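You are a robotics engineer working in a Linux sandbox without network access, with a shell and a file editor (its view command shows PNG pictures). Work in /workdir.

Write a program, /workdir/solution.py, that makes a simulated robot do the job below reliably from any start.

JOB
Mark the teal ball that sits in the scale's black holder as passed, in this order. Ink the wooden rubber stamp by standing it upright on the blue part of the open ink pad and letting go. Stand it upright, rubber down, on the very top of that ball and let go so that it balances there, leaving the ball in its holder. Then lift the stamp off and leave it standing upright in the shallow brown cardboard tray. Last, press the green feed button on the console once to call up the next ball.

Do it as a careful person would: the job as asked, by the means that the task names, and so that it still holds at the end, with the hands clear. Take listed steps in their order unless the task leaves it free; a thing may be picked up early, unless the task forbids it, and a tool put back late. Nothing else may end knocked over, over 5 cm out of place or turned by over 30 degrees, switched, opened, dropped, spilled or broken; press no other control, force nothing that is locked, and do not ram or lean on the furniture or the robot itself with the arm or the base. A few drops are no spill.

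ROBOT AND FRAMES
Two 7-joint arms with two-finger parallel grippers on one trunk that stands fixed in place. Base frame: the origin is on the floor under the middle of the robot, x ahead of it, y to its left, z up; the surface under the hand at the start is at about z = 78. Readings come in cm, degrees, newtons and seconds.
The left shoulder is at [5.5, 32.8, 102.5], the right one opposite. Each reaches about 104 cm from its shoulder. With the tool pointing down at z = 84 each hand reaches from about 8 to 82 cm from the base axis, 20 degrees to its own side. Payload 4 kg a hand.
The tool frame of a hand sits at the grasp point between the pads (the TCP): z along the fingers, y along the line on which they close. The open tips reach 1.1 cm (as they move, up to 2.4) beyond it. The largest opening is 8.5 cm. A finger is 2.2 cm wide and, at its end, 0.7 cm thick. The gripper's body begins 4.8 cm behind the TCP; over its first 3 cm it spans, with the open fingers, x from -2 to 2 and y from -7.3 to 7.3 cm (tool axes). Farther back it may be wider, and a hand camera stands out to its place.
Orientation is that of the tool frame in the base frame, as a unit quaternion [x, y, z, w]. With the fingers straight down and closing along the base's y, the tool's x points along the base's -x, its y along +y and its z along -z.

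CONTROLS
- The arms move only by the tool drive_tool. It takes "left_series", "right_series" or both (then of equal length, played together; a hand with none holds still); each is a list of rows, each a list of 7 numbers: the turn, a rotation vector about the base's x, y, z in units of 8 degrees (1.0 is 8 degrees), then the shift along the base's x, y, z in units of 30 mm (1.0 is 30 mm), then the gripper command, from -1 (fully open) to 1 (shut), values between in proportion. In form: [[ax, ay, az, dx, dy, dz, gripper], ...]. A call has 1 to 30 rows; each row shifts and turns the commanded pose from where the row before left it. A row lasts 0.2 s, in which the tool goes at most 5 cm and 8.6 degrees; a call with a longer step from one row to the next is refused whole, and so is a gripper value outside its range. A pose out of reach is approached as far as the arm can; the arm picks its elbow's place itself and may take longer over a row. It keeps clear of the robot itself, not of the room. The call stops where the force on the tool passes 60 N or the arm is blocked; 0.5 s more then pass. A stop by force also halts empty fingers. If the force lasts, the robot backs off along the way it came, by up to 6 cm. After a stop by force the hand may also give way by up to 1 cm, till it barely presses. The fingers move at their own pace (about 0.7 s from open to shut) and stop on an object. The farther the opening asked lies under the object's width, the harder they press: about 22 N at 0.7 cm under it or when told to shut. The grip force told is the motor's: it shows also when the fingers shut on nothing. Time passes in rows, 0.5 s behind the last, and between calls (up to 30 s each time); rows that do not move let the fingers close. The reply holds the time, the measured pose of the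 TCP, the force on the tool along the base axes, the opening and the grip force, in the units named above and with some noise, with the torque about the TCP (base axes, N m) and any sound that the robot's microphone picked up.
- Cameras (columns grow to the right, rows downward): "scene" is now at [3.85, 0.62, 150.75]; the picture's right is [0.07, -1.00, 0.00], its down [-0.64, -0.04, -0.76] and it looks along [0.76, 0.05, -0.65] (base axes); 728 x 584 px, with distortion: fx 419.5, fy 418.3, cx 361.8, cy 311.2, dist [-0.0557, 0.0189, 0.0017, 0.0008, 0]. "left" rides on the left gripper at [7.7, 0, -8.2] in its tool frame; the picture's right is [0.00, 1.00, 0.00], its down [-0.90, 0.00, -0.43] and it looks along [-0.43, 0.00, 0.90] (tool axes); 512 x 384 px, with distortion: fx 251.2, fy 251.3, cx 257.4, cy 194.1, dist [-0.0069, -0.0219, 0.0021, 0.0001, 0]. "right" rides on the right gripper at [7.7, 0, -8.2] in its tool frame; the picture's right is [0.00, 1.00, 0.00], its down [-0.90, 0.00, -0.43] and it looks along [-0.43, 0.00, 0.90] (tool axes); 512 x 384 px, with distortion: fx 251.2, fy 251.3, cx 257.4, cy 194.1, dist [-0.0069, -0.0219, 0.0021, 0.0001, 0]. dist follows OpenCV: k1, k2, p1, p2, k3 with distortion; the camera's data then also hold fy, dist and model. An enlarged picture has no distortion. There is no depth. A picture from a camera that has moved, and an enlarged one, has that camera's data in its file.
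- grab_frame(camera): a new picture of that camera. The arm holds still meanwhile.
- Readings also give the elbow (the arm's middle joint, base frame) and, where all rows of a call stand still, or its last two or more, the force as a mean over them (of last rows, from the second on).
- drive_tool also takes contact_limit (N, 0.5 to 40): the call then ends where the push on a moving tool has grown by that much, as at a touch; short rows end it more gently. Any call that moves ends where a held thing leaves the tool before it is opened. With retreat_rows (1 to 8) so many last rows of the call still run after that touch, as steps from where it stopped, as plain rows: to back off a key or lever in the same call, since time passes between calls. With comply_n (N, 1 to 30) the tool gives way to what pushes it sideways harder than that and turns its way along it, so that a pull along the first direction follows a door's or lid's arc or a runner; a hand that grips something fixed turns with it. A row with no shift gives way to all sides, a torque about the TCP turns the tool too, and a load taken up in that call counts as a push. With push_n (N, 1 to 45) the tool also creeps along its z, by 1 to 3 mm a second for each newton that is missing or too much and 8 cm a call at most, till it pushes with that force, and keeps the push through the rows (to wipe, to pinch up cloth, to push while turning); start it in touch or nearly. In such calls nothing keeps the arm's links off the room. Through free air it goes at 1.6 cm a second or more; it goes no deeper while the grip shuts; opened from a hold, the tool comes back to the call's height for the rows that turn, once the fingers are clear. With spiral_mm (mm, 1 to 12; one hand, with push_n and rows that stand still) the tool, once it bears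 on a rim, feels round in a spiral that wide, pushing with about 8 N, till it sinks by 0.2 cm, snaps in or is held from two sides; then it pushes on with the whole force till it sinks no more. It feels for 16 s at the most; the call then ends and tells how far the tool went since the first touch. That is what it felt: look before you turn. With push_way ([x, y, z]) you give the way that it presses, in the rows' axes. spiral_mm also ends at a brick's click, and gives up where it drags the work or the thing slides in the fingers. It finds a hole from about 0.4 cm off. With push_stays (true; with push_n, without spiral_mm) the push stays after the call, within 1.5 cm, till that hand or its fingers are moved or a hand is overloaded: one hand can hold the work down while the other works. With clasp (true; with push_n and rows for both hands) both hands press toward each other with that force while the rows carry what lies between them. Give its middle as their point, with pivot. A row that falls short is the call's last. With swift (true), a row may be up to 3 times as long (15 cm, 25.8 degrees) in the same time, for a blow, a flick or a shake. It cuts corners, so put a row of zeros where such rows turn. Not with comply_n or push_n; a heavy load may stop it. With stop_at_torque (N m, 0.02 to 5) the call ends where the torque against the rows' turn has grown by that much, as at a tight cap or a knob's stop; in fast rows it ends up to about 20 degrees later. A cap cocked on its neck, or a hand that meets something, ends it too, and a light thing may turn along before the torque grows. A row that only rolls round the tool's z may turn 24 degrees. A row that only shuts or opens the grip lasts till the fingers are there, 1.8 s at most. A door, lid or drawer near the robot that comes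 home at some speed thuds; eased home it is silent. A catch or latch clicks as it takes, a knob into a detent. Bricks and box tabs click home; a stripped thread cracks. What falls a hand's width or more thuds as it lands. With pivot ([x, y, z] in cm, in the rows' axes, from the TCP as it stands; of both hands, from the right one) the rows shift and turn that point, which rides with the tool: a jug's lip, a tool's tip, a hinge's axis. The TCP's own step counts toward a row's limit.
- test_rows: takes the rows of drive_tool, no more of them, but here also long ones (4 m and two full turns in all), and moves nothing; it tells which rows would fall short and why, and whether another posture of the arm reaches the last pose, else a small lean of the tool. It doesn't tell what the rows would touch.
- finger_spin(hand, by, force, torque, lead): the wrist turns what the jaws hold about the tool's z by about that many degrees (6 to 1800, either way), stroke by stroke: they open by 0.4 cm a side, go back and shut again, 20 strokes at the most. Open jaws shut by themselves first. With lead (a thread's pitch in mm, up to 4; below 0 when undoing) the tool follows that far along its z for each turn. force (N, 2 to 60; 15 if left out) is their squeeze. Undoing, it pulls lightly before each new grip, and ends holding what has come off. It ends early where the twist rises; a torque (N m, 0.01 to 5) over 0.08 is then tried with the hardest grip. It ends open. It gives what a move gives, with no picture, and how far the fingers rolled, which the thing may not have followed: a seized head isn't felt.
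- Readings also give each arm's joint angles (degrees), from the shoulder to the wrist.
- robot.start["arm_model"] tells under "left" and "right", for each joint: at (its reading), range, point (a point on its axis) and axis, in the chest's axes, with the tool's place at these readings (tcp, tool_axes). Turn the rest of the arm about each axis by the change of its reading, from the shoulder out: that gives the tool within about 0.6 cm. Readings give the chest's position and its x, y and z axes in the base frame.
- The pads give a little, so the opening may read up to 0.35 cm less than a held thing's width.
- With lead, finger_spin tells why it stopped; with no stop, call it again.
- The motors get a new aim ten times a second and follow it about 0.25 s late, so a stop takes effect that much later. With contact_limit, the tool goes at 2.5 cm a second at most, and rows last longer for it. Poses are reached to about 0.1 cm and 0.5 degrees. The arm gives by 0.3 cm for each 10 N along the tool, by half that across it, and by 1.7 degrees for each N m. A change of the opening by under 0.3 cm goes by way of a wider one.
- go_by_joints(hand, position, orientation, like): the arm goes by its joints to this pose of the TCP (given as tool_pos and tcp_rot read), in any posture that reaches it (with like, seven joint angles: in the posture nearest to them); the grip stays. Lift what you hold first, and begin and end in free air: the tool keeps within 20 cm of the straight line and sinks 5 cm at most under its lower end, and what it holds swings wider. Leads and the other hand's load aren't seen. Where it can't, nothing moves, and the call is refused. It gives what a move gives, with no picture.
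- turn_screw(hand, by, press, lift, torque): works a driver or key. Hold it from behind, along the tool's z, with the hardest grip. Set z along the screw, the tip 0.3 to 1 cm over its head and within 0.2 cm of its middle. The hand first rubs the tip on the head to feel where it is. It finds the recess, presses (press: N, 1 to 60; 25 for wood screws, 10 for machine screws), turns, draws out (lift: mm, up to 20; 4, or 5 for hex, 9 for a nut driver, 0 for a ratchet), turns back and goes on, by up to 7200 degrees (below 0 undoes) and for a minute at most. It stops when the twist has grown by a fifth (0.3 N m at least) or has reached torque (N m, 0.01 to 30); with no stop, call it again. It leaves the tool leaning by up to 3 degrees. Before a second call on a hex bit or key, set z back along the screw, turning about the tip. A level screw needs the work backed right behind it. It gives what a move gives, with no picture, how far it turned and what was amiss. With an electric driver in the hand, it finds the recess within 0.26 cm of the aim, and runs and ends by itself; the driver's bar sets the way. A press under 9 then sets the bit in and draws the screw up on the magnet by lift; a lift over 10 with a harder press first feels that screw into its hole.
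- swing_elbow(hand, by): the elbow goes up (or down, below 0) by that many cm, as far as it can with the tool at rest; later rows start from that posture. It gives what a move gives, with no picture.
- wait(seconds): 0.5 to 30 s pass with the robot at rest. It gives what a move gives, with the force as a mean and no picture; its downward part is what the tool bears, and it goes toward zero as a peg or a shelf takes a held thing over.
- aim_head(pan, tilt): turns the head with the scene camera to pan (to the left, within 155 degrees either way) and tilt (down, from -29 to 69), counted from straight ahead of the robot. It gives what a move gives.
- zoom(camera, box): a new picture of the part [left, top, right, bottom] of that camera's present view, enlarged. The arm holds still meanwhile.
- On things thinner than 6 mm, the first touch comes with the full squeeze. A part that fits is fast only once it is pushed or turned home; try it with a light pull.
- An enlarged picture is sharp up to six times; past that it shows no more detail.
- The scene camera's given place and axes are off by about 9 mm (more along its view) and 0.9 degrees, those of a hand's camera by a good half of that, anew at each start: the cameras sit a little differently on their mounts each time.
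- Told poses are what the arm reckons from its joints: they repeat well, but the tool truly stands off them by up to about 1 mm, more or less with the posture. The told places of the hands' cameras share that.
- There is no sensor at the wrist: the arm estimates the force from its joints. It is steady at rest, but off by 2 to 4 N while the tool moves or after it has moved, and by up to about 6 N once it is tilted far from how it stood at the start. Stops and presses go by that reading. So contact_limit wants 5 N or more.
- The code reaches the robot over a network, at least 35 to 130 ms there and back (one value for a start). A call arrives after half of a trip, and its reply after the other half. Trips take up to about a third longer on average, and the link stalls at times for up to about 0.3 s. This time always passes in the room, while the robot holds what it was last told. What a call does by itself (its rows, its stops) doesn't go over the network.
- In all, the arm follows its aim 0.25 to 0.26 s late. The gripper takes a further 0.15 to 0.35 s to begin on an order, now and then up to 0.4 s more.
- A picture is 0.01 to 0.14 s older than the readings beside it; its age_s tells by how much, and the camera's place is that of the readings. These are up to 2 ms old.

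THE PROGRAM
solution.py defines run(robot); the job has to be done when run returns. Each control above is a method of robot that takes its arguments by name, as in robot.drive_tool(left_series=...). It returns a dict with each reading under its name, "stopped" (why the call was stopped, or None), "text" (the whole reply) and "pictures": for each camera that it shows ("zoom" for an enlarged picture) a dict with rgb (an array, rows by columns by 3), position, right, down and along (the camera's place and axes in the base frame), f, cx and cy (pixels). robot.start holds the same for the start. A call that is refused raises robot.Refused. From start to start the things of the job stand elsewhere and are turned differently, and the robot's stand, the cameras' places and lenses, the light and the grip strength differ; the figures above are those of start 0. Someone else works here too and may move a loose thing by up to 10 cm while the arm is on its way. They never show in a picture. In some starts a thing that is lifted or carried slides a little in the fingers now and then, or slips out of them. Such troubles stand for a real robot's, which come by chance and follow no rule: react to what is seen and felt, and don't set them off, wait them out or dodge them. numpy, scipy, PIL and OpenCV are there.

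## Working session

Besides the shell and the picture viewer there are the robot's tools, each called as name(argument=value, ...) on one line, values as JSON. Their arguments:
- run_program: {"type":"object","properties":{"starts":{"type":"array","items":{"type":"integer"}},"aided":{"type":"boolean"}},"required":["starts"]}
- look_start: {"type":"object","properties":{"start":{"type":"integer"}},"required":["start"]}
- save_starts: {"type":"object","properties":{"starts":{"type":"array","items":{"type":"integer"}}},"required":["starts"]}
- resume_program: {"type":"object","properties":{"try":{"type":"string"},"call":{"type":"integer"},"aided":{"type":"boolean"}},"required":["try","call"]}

Start 0 reads:
time: 0.0
left_tool_pos: [37.38, 33.48, 112.95]
left_tcp_rot: [0.001, 1.0, 0.0, 0.001]
left_wrist_force: [0.0, 0.0, 0.0]
left_torque: [0.0, 0.0, 0.0]
left_width: 8.52
left_grip_force: 0.2
left_joint angles: [-109.4, -21.5, -76.8, 89.8, -21.0, 94.9, -148.2]
left_elbow: [10.3, 17.61, 141.41]
right_tool_pos: [47.23, -48.56, 112.93]
right_tcp_rot: [0.0, 1.0, 0.0, 0.0]
right_wrist_force: [0.0, 0.0, 0.0]
right_torque: [0.0, 0.0, 0.0]
right_width: 8.52
right_grip_force: 0.0
right_joint angles: [11.5, 21.2, 50.9, 71.5, -16.3, 94.6, -143.9]
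right_elbow: [21.5, -30.62, 141.47]
chest position: [-0.0, -0.03, 102.5]
chest axes: [[1.0, 0.0, 0.0], [0.0, 1.0, 0.0], [0.0, 0.0, 1.0]]
head pan, tilt: [3.8, 40.2]
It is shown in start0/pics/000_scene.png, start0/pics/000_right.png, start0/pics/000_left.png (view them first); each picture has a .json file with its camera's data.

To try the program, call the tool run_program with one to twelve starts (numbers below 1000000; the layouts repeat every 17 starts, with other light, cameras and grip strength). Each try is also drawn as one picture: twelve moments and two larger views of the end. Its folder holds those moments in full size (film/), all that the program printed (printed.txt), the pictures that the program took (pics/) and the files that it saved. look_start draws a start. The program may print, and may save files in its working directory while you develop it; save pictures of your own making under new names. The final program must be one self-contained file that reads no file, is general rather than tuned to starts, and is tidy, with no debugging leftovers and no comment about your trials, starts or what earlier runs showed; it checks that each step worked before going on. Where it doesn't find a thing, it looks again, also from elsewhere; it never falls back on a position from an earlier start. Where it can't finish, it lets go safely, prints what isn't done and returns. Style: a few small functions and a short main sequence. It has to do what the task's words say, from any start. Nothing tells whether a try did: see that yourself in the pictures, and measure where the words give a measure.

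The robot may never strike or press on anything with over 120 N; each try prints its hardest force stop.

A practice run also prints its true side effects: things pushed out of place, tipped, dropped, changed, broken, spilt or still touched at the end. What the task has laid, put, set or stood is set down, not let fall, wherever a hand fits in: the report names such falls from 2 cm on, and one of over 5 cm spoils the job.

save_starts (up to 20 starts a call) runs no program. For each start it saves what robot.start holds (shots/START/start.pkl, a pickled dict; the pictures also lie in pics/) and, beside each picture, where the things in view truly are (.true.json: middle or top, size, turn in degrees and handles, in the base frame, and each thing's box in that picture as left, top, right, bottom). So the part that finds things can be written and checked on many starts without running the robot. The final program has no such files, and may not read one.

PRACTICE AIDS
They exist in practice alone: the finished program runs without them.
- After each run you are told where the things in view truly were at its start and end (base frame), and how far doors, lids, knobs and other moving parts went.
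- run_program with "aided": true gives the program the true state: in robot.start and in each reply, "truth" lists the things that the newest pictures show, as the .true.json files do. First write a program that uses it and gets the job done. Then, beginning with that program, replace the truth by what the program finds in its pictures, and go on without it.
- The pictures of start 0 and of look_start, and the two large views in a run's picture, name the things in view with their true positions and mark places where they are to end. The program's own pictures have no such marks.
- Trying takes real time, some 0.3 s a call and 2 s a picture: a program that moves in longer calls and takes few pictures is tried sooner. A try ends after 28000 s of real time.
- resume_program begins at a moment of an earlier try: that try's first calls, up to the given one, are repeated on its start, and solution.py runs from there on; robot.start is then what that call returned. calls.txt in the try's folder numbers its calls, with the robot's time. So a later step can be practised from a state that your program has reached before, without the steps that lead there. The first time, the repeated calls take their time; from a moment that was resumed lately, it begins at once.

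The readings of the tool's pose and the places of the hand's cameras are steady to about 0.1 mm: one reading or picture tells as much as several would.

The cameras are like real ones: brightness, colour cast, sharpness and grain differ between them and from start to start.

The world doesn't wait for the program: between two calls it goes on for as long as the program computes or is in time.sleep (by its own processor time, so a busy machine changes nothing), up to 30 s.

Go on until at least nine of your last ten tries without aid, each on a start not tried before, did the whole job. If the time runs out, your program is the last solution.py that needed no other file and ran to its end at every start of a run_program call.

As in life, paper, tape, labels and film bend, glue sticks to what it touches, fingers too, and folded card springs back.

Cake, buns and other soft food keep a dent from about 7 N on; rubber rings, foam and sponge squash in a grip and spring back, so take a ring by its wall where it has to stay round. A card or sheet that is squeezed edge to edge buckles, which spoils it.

```bash
cd /workdir; ls -laR . | head -50; cat start0/pics/*.json; nproc; python3 -V; pip list 2>/dev/null | head -60
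```

```text
.:
total 16
drwxr-xr-x  4 agent agent 4096 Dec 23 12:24 .
drwxr-xr-x 22 root  root  4096 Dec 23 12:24 ..
drwxr-xr-x  2 agent agent 4096 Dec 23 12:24 pics
drwxr-xr-x  3 agent agent 4096 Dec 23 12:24 start0

./pics:
total 8
drwxr-xr-x 2 agent agent 4096 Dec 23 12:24 .
drwxr-xr-x 4 agent agent 4096 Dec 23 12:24 ..

./start0:
total 12
drwxr-xr-x 3 agent agent 4096 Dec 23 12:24 .
drwxr-xr-x 4 agent agent 4096 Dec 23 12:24 ..
drwxr-xr-x 2 agent agent 4096 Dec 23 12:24 pics

./start0/pics:
total 1132
drwxr-xr-x 2 agent agent   4096 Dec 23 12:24 .
drwxr-xr-x 3 agent agent   4096 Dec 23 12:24 ..
-rw-r--r-- 1 agent agent    270 Jan  1  1970 000_left.json
-rw-r--r-- 1 agent agent 229770 Jan  1  1970 000_left.png
-rw-r--r-- 1 agent agent    271 Jan  1  1970 000_right.json
-rw-r--r-- 1 agent agent 254833 Jan  1  1970 000_right.png
-rw-r--r-- 1 agent agent    269 Jan  1  1970 000_scene.json
-rw-r--r-- 1 agent agent 644205 Jan  1  1970 000_scene.png
{"position": [29.74, 33.42, 121.08], "right": [0.0008, 1.0, 0.0007], "down": [0.9024, -0.001, 0.4309], "along": [0.4309, 0.0002, -0.9024], "f": 251.2, "cx": 257.4, "cy": 194.1, "fy": 251.3, "dist": [-0.0069, -0.0219, 0.0021, 0.0001, 0], "model": "radial", "age_s": 0.05}{"position": [39.59, -48.58, 121.19], "right": [-0.0014, 1.0, -0.0007], "down": [0.9025, 0.0016, 0.4307], "along": [0.4307, 0.0, -0.9025], "f": 251.2, "cx": 257.4, "cy": 194.1, "fy": 251.3, "dist": [-0.0069, -0.0219, 0.0021, 0.0001, 0], "model": "radial", "age_s": 0.027}{"position": [3.85, 0.62, 150.75], "right": [0.0654, -0.9979, 0.0], "down": [-0.644, -0.0422, -0.7639], "along": [0.7622, 0.05, -0.6454], "f": 419.5, "cx": 361.8, "cy": 311.2, "fy": 418.3, "dist": [-0.0557, 0.0189, 0.0017, 0.0008, 0], "model": "radial", "age_s": 0.041}2
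Python 3.13.15
```

View /workdir/start0/pics/000_scene.png

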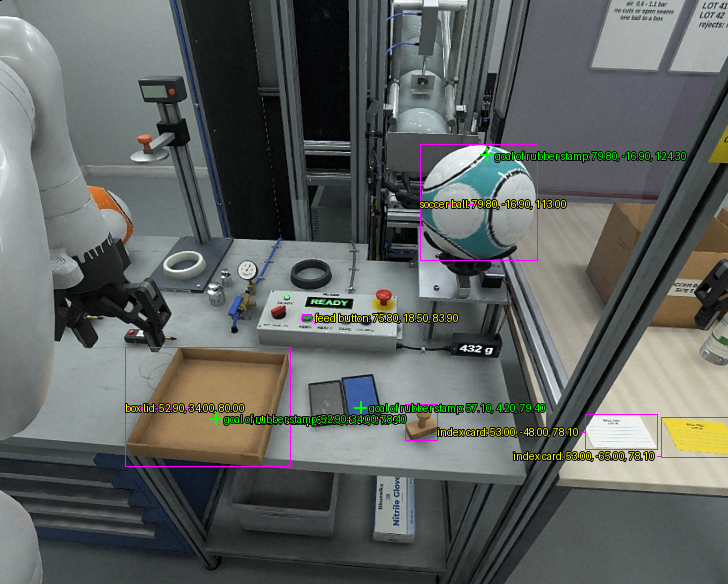

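View /workdir/start0/pics/000_right.png

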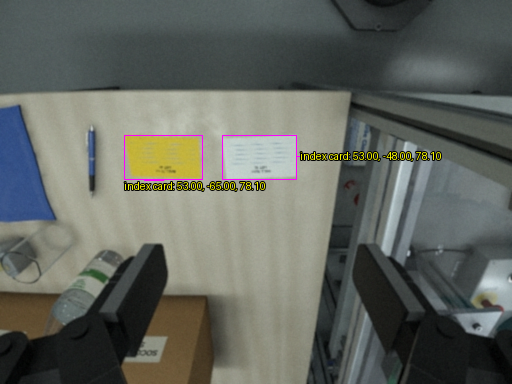

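View /workdir/start0/pics/000_left.png

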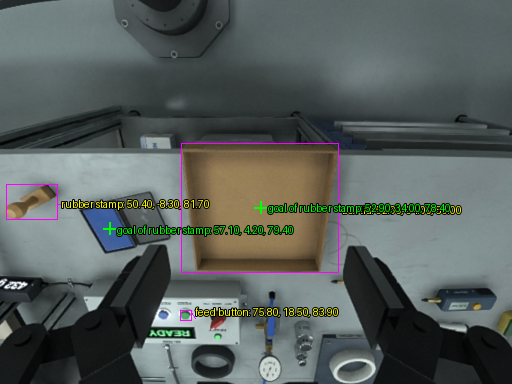

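save_starts(starts=[0,1,2,3,4,5,6,7,8,9,10,11,12,13,14,15,16])

```text
shots/0: start.pkl, pics/000_scene.true.json, pics/000_right.true.json, pics/000_left.true.json
shots/1: start.pkl, pics/000_scene.true.json, pics/000_right.true.json, pics/000_left.true.json
shots/2: start.pkl, pics/000_scene.true.json, pics/000_right.true.json, pics/000_left.true.json
shots/3: start.pkl, pics/000_scene.true.json, pics/000_right.true.json, pics/000_left.true.json
shots/4: start.pkl, pics/000_scene.true.json, pics/000_right.true.json, pics/000_left.true.json
shots/5: start.pkl, pics/000_scene.true.json, pics/000_right.true.json, pics/000_left.true.json
shots/6: start.pkl, pics/000_scene.true.json, pics/000_right.true.json, pics/000_left.true.json
shots/7: start.pkl, pics/000_scene.true.json, pics/000_right.true.json, pics/000_left.true.json
shots/8: start.pkl, pics/000_scene.true.json, pics/000_right.true.json, pics/000_left.true.json
shots/9: start.pkl, pics/000_scene.true.json, pics/000_right.true.json, pics/000_left.true.json
shots/10: start.pkl, pics/000_scene.true.json, pics/000_right.true.json, pics/000_left.true.json
shots/11: start.pkl, pics/000_scene.true.json, pics/000_right.true.json, pics/000_left.true.json
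shots/12: start.pkl, pics/000_scene.true.json, pics/000_right.true.json, pics/000_left.true.json
shots/13: start.pkl, pics/000_scene.true.json, pics/000_right.true.json, pics/000_left.true.json
shots/14: start.pkl, pics/000_scene.true.json, pics/000_right.true.json, pics/000_left.true.json
shots/15: start.pkl, pics/000_scene.true.json, pics/000_right.true.json, pics/000_left.true.json
shots/16: start.pkl, pics/000_scene.true.json, pics/000_right.true.json, pics/000_left.true.json
```

```bash
cd /workdir; ls -R shots | head -30; cat shots/0/pics/*.true.json; python3 -c "
import pickle
d=pickle.load(open('shots/0/start.pkl','rb'))
for k,v in d.items():
    if k!='pictures': print(k, v)
for k,v in d['pictures'].items(): print(k,{a:(b if a!='rgb' else b.shape) for a,b in v.items()})
"; python3 -c "import cv2,scipy,numpy,PIL;print(cv2.__version__,scipy.__version__,numpy.__version__,PIL.__version__)"; free -g; python3 -c "import matplotlib"
```

```text
shots:
0
1
10
11
12
13
14
15
16
2
3
4
5
6
7
8
9

shots/0:
pics
start.pkl

shots/0/pics:
000_left.json
000_left.png
000_left.true.json
000_right.json
000_right.png
000_right.true.json
{"time_s": 0.0, "things": [{"name": "rubber stamp", "centre": [50.4, -8.3, 81.7], "size": [5.8, 3.0, 7.4], "yaw": 115.0, "tilt": 0, "foot_top_z": [78.0, 85.4], "box": [6, 184, 57, 219]}, {"name": "ink pad", "top": [57.1, 4.2, 79.4], "size": [9.6, 5.8], "yaw": 13.0}, {"name": "soccer ball", "centre": [79.8, -16.9, 113.0], "size": [22.0, 22.0, 22.0], "yaw": -90.0, "tilt": 0, "foot_top_z": [102.0, 124.0]}, {"name": "box lid", "top": [52.9, 34.0, 78.4], "size": [24.6, 24.6], "yaw": -90.0}, {"name": "feed button", "centre": [75.8, 18.5, 83.9], "handles": [[75.8, 18.5, 84.3]], "moves": "slides", "axis": [0.0, 0.0, -1.0], "now": -0.0, "shut_open": [0.0,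 0.4], "box": [180, 310, 191, 320]}, {"name": "index card", "centre": [53.0, -48.0, 78.1], "size": [12.7, 7.6, 0.1], "yaw": -87.0, "tilt": 0, "foot_top_z": [78.0, 78.1]}, {"name": "box lid", "centre": [52.9, 34.0, 80.0], "size": [25.4, 25.4, 4.0], "yaw": -90.0, "tilt": 0, "foot_top_z": [78.0, 82.0], "box": [181, 143, 338, 272]}, {"name": "index card", "centre": [53.0, -65.0, 78.1], "size": [12.7, 7.6, 0.1], "yaw": -92.0, "tilt": 0, "foot_top_z": [78.0, 78.1]}]}{"time_s": 0.0, "things": [{"name": "rubber stamp", "centre": [50.4, -8.3, 81.7], "size": [5.8, 3.0, 7.4], "yaw": 115.0, "tilt": 0, "foot_top_z": [78.0, 85.4]}, {"name": "ink pad", "top": [57.1, 4.2, 79.4], "size": [9.6, 5.8], "yaw": 13.0}, {"name": "soccer ball", "centre": [79.8, -16.9, 113.0], "size": [22.0, 22.0, 22.0], "yaw": -90.0, "tilt": 0, "foot_top_z": [102.0, 124.0]}, {"name": "box lid", "top": [52.9, 34.0, 78.4], "size": [24.6, 24.6], "yaw": -90.0}, {"name": "feed button", "centre": [75.8, 18.5, 83.9], "handles": [[75.8, 18.5, 84.3]], "moves": "slides", "axis": [0.0, 0.0, -1.0], "now": -0.0, "shut_open": [0.0, 0.4]}, {"name": "index card", "centre": [53.0, -48.0, 78.1], "size": [12.7, 7.6, 0.1], "yaw": -87.0, "tilt": 0, "foot_top_z": [78.0, 78.1], "box": [222, 135, 296, 179]}, {"name": "box lid", "centre": [52.9, 34.0, 80.0], "size": [25.4, 25.4, 4.0], "yaw": -90.0, "tilt": 0, "foot_top_z": [78.0, 82.0]}, {"name": "index card", "centre": [53.0, -65.0, 78.1], "size": [12.7, 7.6, 0.1], "yaw": -92.0, "tilt": 0, "foot_top_z": [78.0, 78.1], "box": [124, 135, 202, 179]}]}{"time_s": 0.0, "things": [{"name": "rubber stamp", "centre": [50.4, -8.3, 81.7], "size": [5.8, 3.0, 7.4], "yaw": 115.0, "tilt": 0, "foot_top_z": [78.0, 85.4], "box": [405, 404, 437, 440]}, {"name": "ink pad", "top": [57.1, 4.2, 79.4], "size":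 [9.6, 5.8], "yaw": 13.0}, {"name": "soccer ball", "centre": [79.8, -16.9, 113.0], "size": [22.0, 22.0, 22.0], "yaw": -90.0, "tilt": 0, "foot_top_z": [102.0, 124.0], "box": [420, 144, 537, 260]}, {"name": "box lid", "top": [52.9, 34.0, 78.4], "size": [24.6, 24.6], "yaw": -90.0}, {"name": "feed button", "centre": [75.8, 18.5, 83.9], "handles": [[75.8, 18.5, 84.3]], "moves": "slides", "axis": [0.0, 0.0, -1.0], "now": -0.0, "shut_open": [0.0, 0.4], "box": [302, 314, 311, 321]}, {"name": "index card", "centre": [53.0, -48.0, 78.1], "size": [12.7, 7.6, 0.1], "yaw": -87.0, "tilt": 0, "foot_top_z": [78.0, 78.1], "box": [585, 414, 657, 449]}, {"name": "box lid", "centre": [52.9, 34.0, 80.0], "size": [25.4, 25.4, 4.0], "yaw": -90.0, "tilt": 0, "foot_top_z": [78.0, 82.0], "box": [125, 347, 290, 466]}, {"name": "index card", "centre": [53.0, -65.0, 78.1], "size": [12.7, 7.6, 0.1], "yaw": -92.0, "tilt": 0, "foot_top_z": [78.0, 78.1], "box": [661, 417, 745, 457]}]}stopped None
text time: 0.0
left_tool_pos: [37.38, 33.48, 112.95]
left_tcp_rot: [0.001, 1.0, 0.0, 0.001]
left_wrist_force: [0.0, 0.0, 0.0]
left_torque: [0.0, 0.0, 0.0]
left_width: 8.52
left_grip_force: 0.2
left_joint angles: [-109.4, -21.5, -76.8, 89.8, -21.0, 94.9, -148.2]
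left_elbow: [10.3, 17.61, 141.41]
right_tool_pos: [47.23, -48.56, 112.93]
right_tcp_rot: [0.0, 1.0, 0.0, 0.0]
right_wrist_force: [0.0, 0.0, 0.0]
right_torque: [0.0, 0.0, 0.0]
right_width: 8.52
right_grip_force: 0.0
right_joint angles: [11.5, 21.2, 50.9, 71.5, -16.3, 94.6, -143.9]
right_elbow: [21.5, -30.62, 141.47]
chest position: [-0.0, -0.03, 102.5]
chest axes: [[1.0, 0.0, 0.0], [0.0, 1.0, 0.0], [0.0, 0.0, 1.0]]
head pan, tilt: [3.8, 40.2]
time 0.0
left_tool_pos [37.38, 33.48, 112.95]
left_tcp_rot [0.001, 1.0, 0.0, 0.001]
left_wrist_force [0.0, 0.0, 0.0]
left_torque [0.0, 0.0, 0.0]
left_width 8.52
left_grip_force 0.2
left_joint angles [-109.4, -21.5, -76.8, 89.8, -21.0, 94.9, -148.2]
left_elbow [10.3, 17.61, 141.41]
right_tool_pos [47.23, -48.56, 112.93]
right_tcp_rot [0.0, 1.0, 0.0, 0.0]
right_wrist_force [0.0, 0.0, 0.0]
right_torque [0.0, 0.0, 0.0]
right_width 8.52
right_grip_force 0.0
right_joint angles [11.5, 21.2, 50.9, 71.5, -16.3, 94.6, -143.9]
right_elbow [21.5, -30.62, 141.47]
chest position [-0.0, -0.03, 102.5]
chest axes [[1.0, 0.0, 0.0], [0.0, 1.0, 0.0], [0.0, 0.0, 1.0]]
head pan, tilt [3.8, 40.2]
arm_model {'left': {'at': [-109.39, -21.5, -76.78, 89.85, -20.99, 94.88, -148.21], 'range': [[-175.0, 175.0], [-126.0, 126.0], [-175.0, 175.0], [2.0, 145.0], [-175.0, 175.0], [-117.0, 117.0], [-175.0, 175.0]], 'point': [[6.0, 33.0, -12.84], [5.49, 32.82, 0.0], [7.45, 25.34, 19.57], [10.34, 17.57, 38.92], [28.34, 27.98, 40.49], [37.33, 33.5, 41.41], [37.36, 33.5, 24.66]], 'axis': [[0.0, 0.0, -1.0], [-0.9433, -0.3321, 0.0], [0.1217, -0.3456, 0.9304], [-0.5165, 0.7784, 0.3567], [0.8479, 0.5231, 0.0863], [-0.525, 0.8511, -0.0002], [0.0011, 0.0005, -1.0]], 'slides': [False, False, False, False, False, False, False], 'tcp': [37.38, 33.5, 10.46], 'tool_axes': [[-1.0, 0.002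, -0.0011], [0.002, 1.0, 0.0005], [0.0011, 0.0005, -1.0]]}, 'right': {'at': [11.54, 21.15, 50.9, 71.48, -16.31, 94.56, -143.94], 'range': [[-175.0, 175.0], [-126.0, 126.0], [-175.0, 175.0], [2.0, 145.0], [-175.0, 175.0], [-117.0, 117.0], [-175.0, 175.0]], 'point': [[6.0, -33.0, -12.84], [6.11, -33.53, 0.0], [13.67, -32.63, 19.62], [21.48, -30.63, 39.06], [38.65, -42.37, 40.56], [47.2, -48.57, 41.41], [47.22, -48.56, 24.67]], 'axis': [[0.0, 0.0, 1.0], [-0.2, 0.9798, 0.0], [-0.3535, -0.0722, -0.9326], [0.583, 0.7627, -0.28], [-0.8059, 0.5865, -0.0804], [0.5884, 0.8085, -0.0002], [-0.0006, 0.0007, 1.0]], 'slides': [False, False, False, False, False, False, False], 'tcp': [47.23, -48.57, 10.46], 'tool_axes': [[-1.0, -0.0002, -0.0006], [-0.0002, 1.0, -0.0007], [0.0006, -0.0007, -1.0]]}}
scene {'position': array([  3.85,   0.62, 150.75]), 'right': array([ 0.0654, -0.9979,  0.    ]), 'down': array([-0.644 , -0.0422, -0.7639]), 'along': array([ 0.7622,  0.05  , -0.6454]), 'f': 419.5, 'cx': 361.8, 'cy': 311.2, 'fy': 418.3, 'dist': array([-0.0557,  0.0189,  0.0017,  0.0008,  0.    ]), 'model': 'radial', 'age_s': 0.041, 'rgb': (584, 728, 3)}
right {'position': array([ 39.59, -48.58, 121.19]), 'right': array([-1.4e-03,  1.0e+00, -7.0e-04]), 'down': array([0.9025, 0.0016, 0.4307]), 'along': array([ 0.4307,  0.    , -0.9025]), 'f': 251.2, 'cx': 257.4, 'cy': 194.1, 'fy': 251.3, 'dist': array([-0.0069, -0.0219,  0.0021,  0.0001,  0.    ]), 'model': 'radial', 'age_s': 0.027, 'rgb': (384, 512, 3)}
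left {'position': array([ 29.74,  33.42, 121.08]), 'right': array([8.e-04, 1.e+00, 7.e-04]), 'down': array([ 0.9024, -0.001 ,  0.4309]), 'along': array([ 4.309e-01,  2.000e-04, -9.024e-01]), 'f': 251.2, 'cx': 257.4, 'cy': 194.1, 'fy': 251.3, 'dist': array([-0.0069, -0.0219,  0.0021,  0.0001,  0.    ]), 'model': 'radial', 'age_s': 0.05, 'rgb': (384, 512, 3)}
4.12.0 1.16.1 2.3.5 12.3.0
               total        used        free      shared  buff/cache   available
Mem:               3           0           3           0           0           3
Swap:              0           0           0Traceback (most recent call last):
  File "<string>", line 1, in <module>
    import matplotlib
ModuleNotFoundError: No module named 'matplotlib'
```

```bash
cd /workdir; mkdir -p dev; cat > dev/summ.py <<'E'
import pickle,json,numpy as np,cv2
ims=[];il=[];ir=[]
for s in range(17):
    d=pickle.load(open(f'shots/{s}/start.pkl','rb'))
    t=json.load(open(f'shots/{s}/pics/000_scene.true.json'))['things']
    print(s,'L',d['left_tool_pos'],'R',d['right_tool_pos'],d['head pan, tilt'],d['chest position'],d['pictures']['scene']['position'])
    for x in t:
        if x['name']=='index card':continue
        print('    ',{k:v for k,v in x.items() if k not in('box','moves','axis','now','shut_open','handles')})
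    for L,c in((ims,'scene'),(il,'left'),(ir,'right')):
        im=d['pictures'][c]['rgb'][:,:,::-1].copy()
        cv2.putText(im,str(s),(10,30),0,1,(0,0,255),2);L.append(im)
def mont(L,n,name):
    while len(L)%n:L=L+[L[0]*0]
    cv2.imwrite(name,np.vstack([np.hstack(L[i:i+n]) for i in range(0,len(L),n)]))
mont(ims[:6],3,'dev/m0.png');mont(ims[6:12],3,'dev/m1.png');mont(ims[12:],3,'dev/m2.png')
mont(il,4,'dev/ml.png');mont(ir,4,'dev/mr.png')
E
python3 dev/summ.py
```

```text
0 L [37.38, 33.48, 112.95] R [47.23, -48.56, 112.93] [3.8, 40.2] [-0.0, -0.03, 102.5] [  3.85   0.62 150.75]
     {'name': 'rubber stamp', 'centre': [50.4, -8.3, 81.7], 'size': [5.8, 3.0, 7.4], 'yaw': 115.0, 'tilt': 0, 'foot_top_z': [78.0, 85.4]}
     {'name': 'ink pad', 'top': [57.1, 4.2, 79.4], 'size': [9.6, 5.8], 'yaw': 13.0}
     {'name': 'soccer ball', 'centre': [79.8, -16.9, 113.0], 'size': [22.0, 22.0, 22.0], 'yaw': -90.0, 'tilt': 0, 'foot_top_z': [102.0, 124.0]}
     {'name': 'box lid', 'top': [52.9, 34.0, 78.4], 'size': [24.6, 24.6], 'yaw': -90.0}
     {'name': 'feed button', 'centre': [75.8, 18.5, 83.9]}
     {'name': 'box lid', 'centre': [52.9, 34.0, 80.0], 'size': [25.4, 25.4, 4.0], 'yaw': -90.0, 'tilt': 0, 'foot_top_z': [78.0, 82.0]}
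1 L [37.4, 33.52, 112.98] R [48.5, -22.75, 112.95] [-0.5, 45.8] [0.01, -0.01, 102.48] [ 3.3600e+00 -7.0000e-02  1.4986e+02]
     {'name': 'rubber stamp', 'centre': [38.4, -13.9, 81.7], 'size': [5.8, 3.0, 7.4], 'yaw': -35.0, 'tilt': 0, 'foot_top_z': [78.0, 85.4]}
     {'name': 'ink pad', 'top': [44.2, 4.9, 79.4], 'size': [9.6, 5.8], 'yaw': -175.0}
     {'name': 'soccer ball', 'centre': [69.8, -16.9, 113.0], 'size': [22.0, 22.0, 22.0], 'yaw': -90.0, 'tilt': 0, 'foot_top_z': [102.0, 124.0]}
     {'name': 'box lid', 'top': [47.8, 25.2, 78.4], 'size': [24.6, 24.6], 'yaw': 90.0}
     {'name': 'feed button', 'centre': [65.8, 18.5, 83.9]}
     {'name': 'scale ball holder', 'centre': [69.9, -16.9, 100.5]}
     {'name': 'box lid', 'centre': [47.8, 25.2, 80.0], 'size': [25.4, 25.4, 4.0], 'yaw': 90.0, 'tilt': 0, 'foot_top_z': [78.0, 82.0]}
     {'name': 'main switch', 'centre': [66.6, 25.5, 84.5], 'pivot': [66.6, 25.5, 83.6]}
     {'name': 'air valve lever', 'centre': [69.1, 37.0, 84.0], 'pivot': [73.0, 37.0, 83.4]}
     {'name': 'ink pad', 'centre': [44.5, 1.3, 78.8], 'size': [11.0, 14.4, 1.6], 'yaw': -175.0, 'tilt': 0, 'foot_top_z': [78.0, 79.6]}
     {'name': 'emergency stop', 'centre': [72.9, 0.5, 85.9]}
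     {'name': 'calibrate button', 'centre': [65.8, 4.4, 83.9]}
2 L [37.37, 33.56, 112.91] R [48.52, -22.69, 112.92] [0.2, 41.6] [-0.02, 0.01, 102.48] [3.7400e+00 3.0000e-02 1.5052e+02]
     {'name': 'rubber stamp', 'centre': [36.8, -11.0, 81.7], 'size': [5.8, 3.0, 7.4], 'yaw': 110.0, 'tilt': 0, 'foot_top_z': [78.0, 85.4]}
     {'name': 'ink pad', 'top': [42.7, 4.9, 79.4], 'size': [9.6, 5.8], 'yaw': 68.0}
     {'name': 'soccer ball', 'centre': [69.8, -21.9, 113.0], 'size': [22.0, 22.0, 22.0], 'yaw': -90.0, 'tilt': 0, 'foot_top_z': [102.0, 124.0]}
     {'name': 'box lid', 'top': [46.4, 30.8, 78.4], 'size': [24.6, 24.6], 'yaw': 90.0}
     {'name': 'feed button', 'centre': [65.8, 13.5, 83.9]}
     {'name': 'scale ball holder', 'centre': [69.9, -21.9, 100.5]}
     {'name': 'box lid', 'centre': [46.4, 30.8, 80.0], 'size': [25.4, 25.4, 4.0], 'yaw': 90.0, 'tilt': 0, 'foot_top_z': [78.0, 82.0]}
     {'name': 'calibrate button', 'centre': [65.8, -0.6, 83.9]}
     {'name': 'emergency stop', 'centre': [72.9, -4.5, 85.9]}
     {'name': 'main switch', 'centre': [66.6, 20.5, 84.5], 'pivot': [66.6, 20.5, 83.6]}
     {'name': 'air valve lever', 'centre': [69.1, 32.0, 84.0], 'pivot': [73.0, 32.0, 83.4]}
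     {'name': 'tare button', 'centre': [65.8, 4.1, 83.9]}
     {'name': 'ink pad', 'centre': [39.3, 6.2, 78.8], 'size': [11.0, 14.4, 1.6], 'yaw': 68.0, 'tilt': 0, 'foot_top_z': [78.0, 79.6]}
3 L [37.31, 33.47, 112.97] R [48.54, -22.68, 112.95] [3.4, 40.1] [-0.02, -0.02, 102.48] [  3.85   0.56 150.77]
     {'name': 'rubber stamp', 'centre': [46.6, -24.5, 81.7], 'size': [5.8, 3.0, 7.4], 'yaw': 81.0, 'tilt': 0, 'foot_top_z': [78.0, 85.4]}
     {'name': 'ink pad', 'top': [48.9, -8.3, 79.4], 'size': [9.6, 5.8], 'yaw': -24.0}
     {'name': 'soccer ball', 'centre': [74.8, -26.9, 113.0], 'size': [22.0, 22.0, 22.0], 'yaw': -90.0, 'tilt': 0, 'foot_top_z': [102.0, 124.0]}
     {'name': 'box lid', 'top': [49.0, 33.7, 78.4], 'size': [24.6, 24.6], 'yaw': -102.0}
     {'name': 'feed button', 'centre': [70.8, 8.5, 83.9]}
     {'name': 'scale ball holder', 'centre': [74.9, -26.9, 100.5]}
     {'name': 'box lid', 'centre': [49.0, 33.7, 80.0], 'size': [25.4, 25.4, 4.0], 'yaw': -102.0, 'tilt': 0, 'foot_top_z': [78.0, 82.0]}
     {'name': 'ink pad', 'centre': [50.3, -5.0, 78.8], 'size': [11.0, 14.4, 1.6], 'yaw': -24.0, 'tilt': 0, 'foot_top_z': [78.0, 79.6]}
     {'name': 'calibrate button', 'centre': [70.8, -5.6, 83.9]}
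     {'name': 'emergency stop', 'centre': [77.9, -9.5, 85.9]}
     {'name': 'tare button', 'centre': [70.8, -0.9, 83.9]}
4 L [37.34, 33.53, 112.94] R [48.49, -22.71, 112.93] [3.7, 47.5] [0.0, 0.01, 102.48] [  3.17   0.56 149.58]
     {'name': 'rubber stamp', 'centre': [40.0, -19.0, 81.7], 'size': [5.8, 3.0, 7.4], 'yaw': -9.0, 'tilt': 0, 'foot_top_z': [78.0, 85.4]}
     {'name': 'ink pad', 'top': [59.7, -1.3, 79.4], 'size': [9.6, 5.8], 'yaw': 22.0}
     {'name': 'soccer ball', 'centre': [74.8, -21.9, 113.0], 'size': [22.0, 22.0, 22.0], 'yaw': -90.0, 'tilt': 0, 'foot_top_z': [102.0, 124.0]}
     {'name': 'box lid', 'top': [46.1, 29.0, 78.4], 'size': [24.6, 24.6], 'yaw': -90.0}
     {'name': 'feed button', 'centre': [70.8, 13.5, 83.9]}
     {'name': 'scale ball holder', 'centre': [74.9, -21.9, 100.5]}
     {'name': 'box lid', 'centre': [46.1, 29.0, 80.0], 'size': [25.4, 25.4, 4.0], 'yaw': -90.0, 'tilt': 0, 'foot_top_z': [78.0, 82.0]}
     {'name': 'ink pad', 'centre': [58.3, 2.1, 78.8], 'size': [11.0, 14.4, 1.6], 'yaw': 22.0, 'tilt': 0, 'foot_top_z': [78.0, 79.6]}
     {'name': 'calibrate button', 'centre': [70.8, -0.6, 83.9]}
     {'name': 'emergency stop', 'centre': [77.9, -4.5, 85.9]}
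5 L [37.31, 33.49, 112.98] R [48.54, -22.68, 112.95] [1.6, 45.5] [-0.0, -0.0, 102.49] [  3.39   0.25 149.9 ]
     {'name': 'rubber stamp', 'centre': [44.1, -14.8, 81.7], 'size': [5.8, 3.0, 7.4], 'yaw': 93.0, 'tilt': 0, 'foot_top_z': [78.0, 85.4]}
     {'name': 'ink pad', 'top': [49.8, 4.9, 79.4], 'size': [9.6, 5.8], 'yaw': -92.0}
     {'name': 'soccer ball', 'centre': [74.8, -21.9, 113.0], 'size': [22.0, 22.0, 22.0], 'yaw': -90.0, 'tilt': 0, 'foot_top_z': [102.0, 124.0]}
     {'name': 'box lid', 'top': [48.1, 26.3, 78.4], 'size': [24.6, 24.6], 'yaw': 172.0}
     {'name': 'feed button', 'centre': [70.8, 13.5, 83.9]}
     {'name': 'scale ball holder', 'centre': [74.9, -21.9, 100.5]}
     {'name': 'box lid', 'centre': [48.1, 26.3, 80.0], 'size': [25.4, 25.4, 4.0], 'yaw': 172.0, 'tilt': 0, 'foot_top_z': [78.0, 82.0]}
     {'name': 'calibrate button', 'centre': [70.8, -0.6, 83.9]}
     {'name': 'emergency stop', 'centre': [77.9, -4.5, 85.9]}
     {'name': 'ink pad', 'centre': [53.4, 4.8, 78.8], 'size': [11.0, 14.4, 1.6], 'yaw': -92.0, 'tilt': 0, 'foot_top_z': [78.0, 79.6]}
6 L [37.35, 33.54, 112.91] R [48.55, -22.79, 112.96] [5.9, 41.8] [0.01, 0.0, 102.47] [  3.68   0.96 150.48]
     {'name': 'rubber stamp', 'centre': [35.5, -6.1, 81.7], 'size': [5.8, 3.0, 7.4], 'yaw': -175.0, 'tilt': 0, 'foot_top_z': [78.0, 85.4]}
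     {'name': 'ink pad', 'top': [45.5, -4.0, 79.4], 'size': [9.6, 5.8], 'yaw': -68.0}
     {'name': 'soccer ball', 'centre': [69.8, -21.9, 113.0], 'size': [22.0, 22.0, 22.0], 'yaw': -90.0, 'tilt': 0, 'foot_top_z': [102.0, 124.0]}
     {'name': 'box lid', 'top': [44.7, 36.3, 78.4], 'size': [24.6, 24.6], 'yaw': 110.0}
     {'name': 'feed button', 'centre': [65.8, 13.5, 83.9]}
     {'name': 'scale ball holder', 'centre': [69.9, -21.9, 100.5]}
     {'name': 'box lid', 'centre': [44.7, 36.3, 80.0], 'size': [25.4, 25.4, 4.0], 'yaw': 110.0, 'tilt': 0, 'foot_top_z': [78.0, 82.0]}
     {'name': 'ink pad', 'centre': [48.9, -2.6, 78.8], 'size': [11.0, 14.4, 1.6], 'yaw': -68.0, 'tilt': 0, 'foot_top_z': [78.0, 79.6]}
     {'name': 'calibrate button', 'centre': [65.8, -0.6, 83.9]}
     {'name': 'emergency stop', 'centre': [72.9, -4.5, 85.9]}
     {'name': 'main switch', 'centre': [66.6, 20.5, 84.5], 'pivot': [66.6, 20.5, 83.6]}
     {'name': 'air valve lever', 'centre': [69.1, 32.0, 84.0], 'pivot': [73.0, 32.0, 83.4]}
     {'name': 'tare button', 'centre': [65.8, 4.1, 83.9]}
7 L [37.34, 33.54, 112.96] R [48.57, -22.7, 112.97] [6.0, 45.3] [0.0, 0.01, 102.47] [  3.36   0.94 149.94]
     {'name': 'rubber stamp', 'centre': [34.7, -9.3, 81.7], 'size': [5.8, 3.0, 7.4], 'yaw': 125.0, 'tilt': 0, 'foot_top_z': [78.0, 85.4]}
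     {'name': 'ink pad', 'top': [44.7, 1.3, 79.4], 'size': [9.6, 5.8], 'yaw': -84.0}
     {'name': 'soccer ball', 'centre': [69.8, -16.9, 113.0], 'size': [22.0, 22.0, 22.0], 'yaw': -90.0, 'tilt': 0, 'foot_top_z': [102.0, 124.0]}
     {'name': 'box lid', 'top': [43.5, 32.9, 78.4], 'size': [24.6, 24.6], 'yaw': 106.0}
     {'name': 'feed button', 'centre': [65.8, 18.5, 83.9]}
     {'name': 'scale ball holder', 'centre': [69.9, -16.9, 100.5]}
     {'name': 'box lid', 'centre': [43.5, 32.9, 80.0], 'size': [25.4, 25.4, 4.0], 'yaw': 106.0, 'tilt': 0, 'foot_top_z': [78.0, 82.0]}
     {'name': 'main switch', 'centre': [66.6, 25.5, 84.5], 'pivot': [66.6, 25.5, 83.6]}
     {'name': 'ink pad', 'centre': [48.3, 1.7, 78.8], 'size': [11.0, 14.4, 1.6], 'yaw': -84.0, 'tilt': 0, 'foot_top_z': [78.0, 79.6]}
     {'name': 'air valve lever', 'centre': [69.1, 37.0, 84.0], 'pivot': [73.0, 37.0, 83.4]}
     {'name': 'emergency stop', 'centre': [72.9, 0.5, 85.9]}
     {'name': 'calibrate button', 'centre': [65.8, 4.4, 83.9]}
8 L [37.35, 33.55, 112.94] R [47.25, -48.57, 112.98] [7.2, 40.3] [0.0, 0.01, 102.49] [  3.78   1.18 150.74]
     {'name': 'rubber stamp', 'centre': [42.6, -19.2, 81.7], 'size': [5.8, 3.0, 7.4], 'yaw': 70.0, 'tilt': 0, 'foot_top_z': [78.0, 85.4]}
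     {'name': 'ink pad', 'top': [48.8, -2.0, 79.4], 'size': [9.6, 5.8], 'yaw': -160.0}
     {'name': 'soccer ball', 'centre': [74.8, -16.9, 113.0], 'size': [22.0, 22.0, 22.0], 'yaw': -90.0, 'tilt': 0, 'foot_top_z': [102.0, 124.0]}
     {'name': 'box lid', 'top': [52.0, 20.8, 78.4], 'size': [24.6, 24.6], 'yaw': -90.0}
     {'name': 'feed button', 'centre': [70.8, 18.5, 83.9]}
     {'name': 'box lid', 'centre': [52.0, 20.8, 80.0], 'size': [25.4, 25.4, 4.0], 'yaw': -90.0, 'tilt': 0, 'foot_top_z': [78.0, 82.0]}
     {'name': 'lid', 'centre': [71.0, -80.0, 99.0], 'size': [3.2, 3.2, 1.3], 'yaw': -90.0, 'tilt': 0, 'foot_top_z': [98.3, 99.6]}
     {'name': 'scale ball holder', 'centre': [74.9, -16.9, 100.5]}
9 L [37.42, 33.53, 112.97] R [48.54, -22.64, 112.93] [4.1, 42.9] [0.01, 0.0, 102.49] [  4.11   0.69 149.83]
     {'name': 'rubber stamp', 'centre': [34.8, -14.7, 81.7], 'size': [5.8, 3.0, 7.4], 'yaw': -23.0, 'tilt': 0, 'foot_top_z': [78.0, 85.4]}
     {'name': 'ink pad', 'top': [56.1, -12.4, 79.4], 'size': [9.6, 5.8], 'yaw': 20.0}
     {'name': 'soccer ball', 'centre': [69.8, -16.9, 113.0], 'size': [22.0, 22.0, 22.0], 'yaw': -90.0, 'tilt': 0, 'foot_top_z': [102.0, 124.0]}
     {'name': 'box lid', 'top': [47.5, 30.5, 78.4], 'size': [24.6, 24.6], 'yaw': -84.0}
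     {'name': 'feed button', 'centre': [65.8, 18.5, 83.9]}
     {'name': 'scale ball holder', 'centre': [69.9, -16.9, 100.5]}
     {'name': 'box lid', 'centre': [47.5, 30.5, 80.0], 'size': [25.4, 25.4, 4.0], 'yaw': -84.0, 'tilt': 0, 'foot_top_z': [78.0, 82.0]}
     {'name': 'ink pad', 'centre': [54.9, -9.0, 78.8], 'size': [11.0, 14.4, 1.6], 'yaw': 20.0, 'tilt': 0, 'foot_top_z': [78.0, 79.6]}
     {'name': 'main switch', 'centre': [66.6, 25.5, 84.5], 'pivot': [66.6, 25.5, 83.6]}
     {'name': 'air valve lever', 'centre': [69.1, 37.0, 84.0], 'pivot': [73.0, 37.0, 83.4]}
     {'name': 'emergency stop', 'centre': [72.9, 0.5, 85.9]}
     {'name': 'calibrate button', 'centre': [65.8, 4.4, 83.9]}
10 L [37.37, 33.52, 112.93] R [48.53, -22.69, 112.94] [6.4, 43.9] [-0.0, -0.01, 102.47] [  3.48   1.03 150.16]
     {'name': 'rubber stamp', 'centre': [45.7, -9.8, 81.7], 'size': [5.8, 3.0, 7.4], 'yaw': -82.0, 'tilt': 0, 'foot_top_z': [78.0, 85.4]}
     {'name': 'ink pad', 'top': [56.2, 0.5, 79.4], 'size': [9.6, 5.8], 'yaw': -94.0}
     {'name': 'soccer ball', 'centre': [79.8, -21.9, 113.0], 'size': [22.0, 22.0, 22.0], 'yaw': -90.0, 'tilt': 0, 'foot_top_z': [102.0, 124.0]}
     {'name': 'box lid', 'top': [54.7, 29.6, 78.4], 'size': [24.6, 24.6], 'yaw': -87.0}
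     {'name': 'feed button', 'centre': [75.8, 13.5, 83.9]}
     {'name': 'scale ball holder', 'centre': [79.9, -21.9, 100.5]}
     {'name': 'box lid', 'centre': [54.7, 29.6, 80.0], 'size': [25.4, 25.4, 4.0], 'yaw': -87.0, 'tilt': 0, 'foot_top_z': [78.0, 82.0]}
     {'name': 'ink pad', 'centre': [59.8, 0.3, 78.8], 'size': [11.0, 14.4, 1.6], 'yaw': -94.0, 'tilt': 0, 'foot_top_z': [78.0, 79.6]}
11 L [37.37, 33.49, 112.97] R [47.23, -48.55, 112.98] [7.4, 40.2] [-0.01, -0.01, 102.47] [  3.78   1.23 150.76]
     {'name': 'rubber stamp', 'centre': [51.9, -21.3, 81.7], 'size': [5.8, 3.0, 7.4], 'yaw': 56.0, 'tilt': 0, 'foot_top_z': [78.0, 85.4]}
     {'name': 'ink pad', 'top': [55.5, -5.7, 79.4], 'size': [9.6, 5.8], 'yaw': 67.0}
     {'name': 'soccer ball', 'centre': [79.8, -16.9, 113.0], 'size': [22.0, 22.0, 22.0], 'yaw': -90.0, 'tilt': 0, 'foot_top_z': [102.0, 124.0]}
     {'name': 'box lid', 'top': [52.2, 30.2, 78.4], 'size': [24.6, 24.6], 'yaw': 4.0}
     {'name': 'feed button', 'centre': [75.8, 18.5, 83.9]}
     {'name': 'box lid', 'centre': [52.2, 30.2, 80.0], 'size': [25.4, 25.4, 4.0], 'yaw': 4.0, 'tilt': 0, 'foot_top_z': [78.0, 82.0]}
12 L [37.32, 33.57, 112.95] R [48.53, -22.74, 112.92] [-3.2, 44.6] [0.01, 0.01, 102.48] [  3.45  -0.5  150.04]
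     {'name': 'rubber stamp', 'centre': [46.7, -3.4, 81.7], 'size': [5.8, 3.0, 7.4], 'yaw': -121.0, 'tilt': 0, 'foot_top_z': [78.0, 85.4]}
     {'name': 'ink pad', 'top': [59.8, 3.5, 79.4], 'size': [9.6, 5.8], 'yaw': -7.0}
     {'name': 'soccer ball', 'centre': [74.8, -21.9, 113.0], 'size': [22.0, 22.0, 22.0], 'yaw': -90.0, 'tilt': 0, 'foot_top_z': [102.0, 124.0]}
     {'name': 'box lid', 'top': [47.1, 29.0, 78.4], 'size': [24.6, 24.6], 'yaw': -90.0}
     {'name': 'feed button', 'centre': [70.8, 13.5, 83.9]}
     {'name': 'scale ball holder', 'centre': [74.9, -21.9, 100.5]}
     {'name': 'box lid', 'centre': [47.1, 29.0, 80.0], 'size': [25.4, 25.4, 4.0], 'yaw': -90.0, 'tilt': 0, 'foot_top_z': [78.0, 82.0]}
     {'name': 'calibrate button', 'centre': [70.8, -0.6, 83.9]}
     {'name': 'emergency stop', 'centre': [77.9, -4.5, 85.9]}
13 L [37.38, 33.52, 112.91] R [48.52, -22.63, 112.98] [0.0, 41.9] [-0.01, -0.0, 102.49] [ 3.7200e+00 -1.0000e-02  1.5046e+02]
     {'name': 'rubber stamp', 'centre': [47.7, -22.9, 81.7], 'size': [5.8, 3.0, 7.4], 'yaw': -100.0, 'tilt': 0, 'foot_top_z': [78.0, 85.4]}
     {'name': 'ink pad', 'top': [51.2, 5.3, 79.4], 'size': [9.6, 5.8], 'yaw': 127.0}
     {'name': 'soccer ball', 'centre': [79.8, -21.9, 113.0], 'size': [22.0, 22.0, 22.0], 'yaw': -90.0, 'tilt': 0, 'foot_top_z': [102.0, 124.0]}
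     {'name': 'box lid', 'top': [53.3, 33.9, 78.4], 'size': [24.6, 24.6], 'yaw': -3.0}
     {'name': 'feed button', 'centre': [75.8, 13.5, 83.9]}
     {'name': 'scale ball holder', 'centre': [79.9, -21.9, 100.5]}
     {'name': 'box lid', 'centre': [53.3, 33.9, 80.0], 'size': [25.4, 25.4, 4.0], 'yaw': -3.0, 'tilt': 0, 'foot_top_z': [78.0, 82.0]}
     {'name': 'ink pad', 'centre': [48.3, 3.1, 78.8], 'size': [11.0, 14.4, 1.6], 'yaw': 127.0, 'tilt': 0, 'foot_top_z': [78.0, 79.6]}
14 L [37.39, 33.51, 112.93] R [47.21, -48.61, 112.93] [3.9, 41.6] [0.01, -0.01, 102.49] [  3.73   0.63 150.53]
     {'name': 'rubber stamp', 'centre': [48.0, -11.9, 81.7], 'size': [5.8, 3.0, 7.4], 'yaw': 126.0, 'tilt': 0, 'foot_top_z': [78.0, 85.4]}
     {'name': 'ink pad', 'top': [58.9, 2.5, 79.4], 'size': [9.6, 5.8], 'yaw': -132.0}
     {'name': 'soccer ball', 'centre': [79.8, -16.9, 113.0], 'size': [22.0, 22.0, 22.0], 'yaw': -90.0, 'tilt': 0, 'foot_top_z': [102.0, 124.0]}
     {'name': 'box lid', 'top': [51.3, 34.0, 78.4], 'size': [24.6, 24.6], 'yaw': -90.0}
     {'name': 'feed button', 'centre': [75.8, 18.5, 83.9]}
     {'name': 'box lid', 'centre': [51.3, 34.0, 80.0], 'size': [25.4, 25.4, 4.0], 'yaw': -90.0, 'tilt': 0, 'foot_top_z': [78.0, 82.0]}
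15 L [37.37, 33.54, 112.91] R [48.5, -22.65, 112.93] [5.9, 44.7] [-0.0, 0.01, 102.48] [  3.41   0.93 150.02]
     {'name': 'rubber stamp', 'centre': [48.6, -27.8, 81.7], 'size': [5.8, 3.0, 7.4], 'yaw': 92.0, 'tilt': 0, 'foot_top_z': [78.0, 85.4]}
     {'name': 'ink pad', 'top': [56.6, -13.2, 79.4], 'size': [9.6, 5.8], 'yaw': -13.0}
     {'name': 'soccer ball', 'centre': [74.8, -21.9, 113.0], 'size': [22.0, 22.0, 22.0], 'yaw': -90.0, 'tilt': 0, 'foot_top_z': [102.0, 124.0]}
     {'name': 'box lid', 'top': [48.1, 28.5, 78.4], 'size': [24.6, 24.6], 'yaw': 89.0}
     {'name': 'feed button', 'centre': [70.8, 13.5, 83.9]}
     {'name': 'scale ball holder', 'centre': [74.9, -21.9, 100.5]}
     {'name': 'box lid', 'centre': [48.1, 28.5, 80.0], 'size': [25.4, 25.4, 4.0], 'yaw': 89.0, 'tilt': 0, 'foot_top_z': [78.0, 82.0]}
     {'name': 'ink pad', 'centre': [57.4, -9.7, 78.8], 'size': [11.0, 14.4, 1.6], 'yaw': -13.0, 'tilt': 0, 'foot_top_z': [78.0, 79.6]}
     {'name': 'calibrate button', 'centre': [70.8, -0.6, 83.9]}
     {'name': 'emergency stop', 'centre': [77.9, -4.5, 85.9]}
16 L [37.37, 33.56, 112.95] R [47.22, -48.62, 112.98] [7.9, 40.4] [0.0, 0.01, 102.49] [  3.76   1.3  150.73]
     {'name': 'rubber stamp', 'centre': [50.9, -11.2, 81.7], 'size': [5.8, 3.0, 7.4], 'yaw': 179.0, 'tilt': 0, 'foot_top_z': [78.0, 85.4]}
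     {'name': 'ink pad', 'top': [62.9, 4.1, 79.4], 'size': [9.6, 5.8], 'yaw': 67.0}
     {'name': 'soccer ball', 'centre': [79.8, -16.9, 113.0], 'size': [22.0, 22.0, 22.0], 'yaw': -90.0, 'tilt': 0, 'foot_top_z': [102.0, 124.0]}
     {'name': 'box lid', 'top': [56.8, 37.6, 78.4], 'size': [24.6, 24.6], 'yaw': 79.0}
     {'name': 'feed button', 'centre': [75.8, 18.5, 83.9]}
     {'name': 'box lid', 'centre': [56.8, 37.6, 80.0], 'size': [25.4, 25.4, 4.0], 'yaw': 79.0, 'tilt': 0, 'foot_top_z': [78.0, 82.0]}
```

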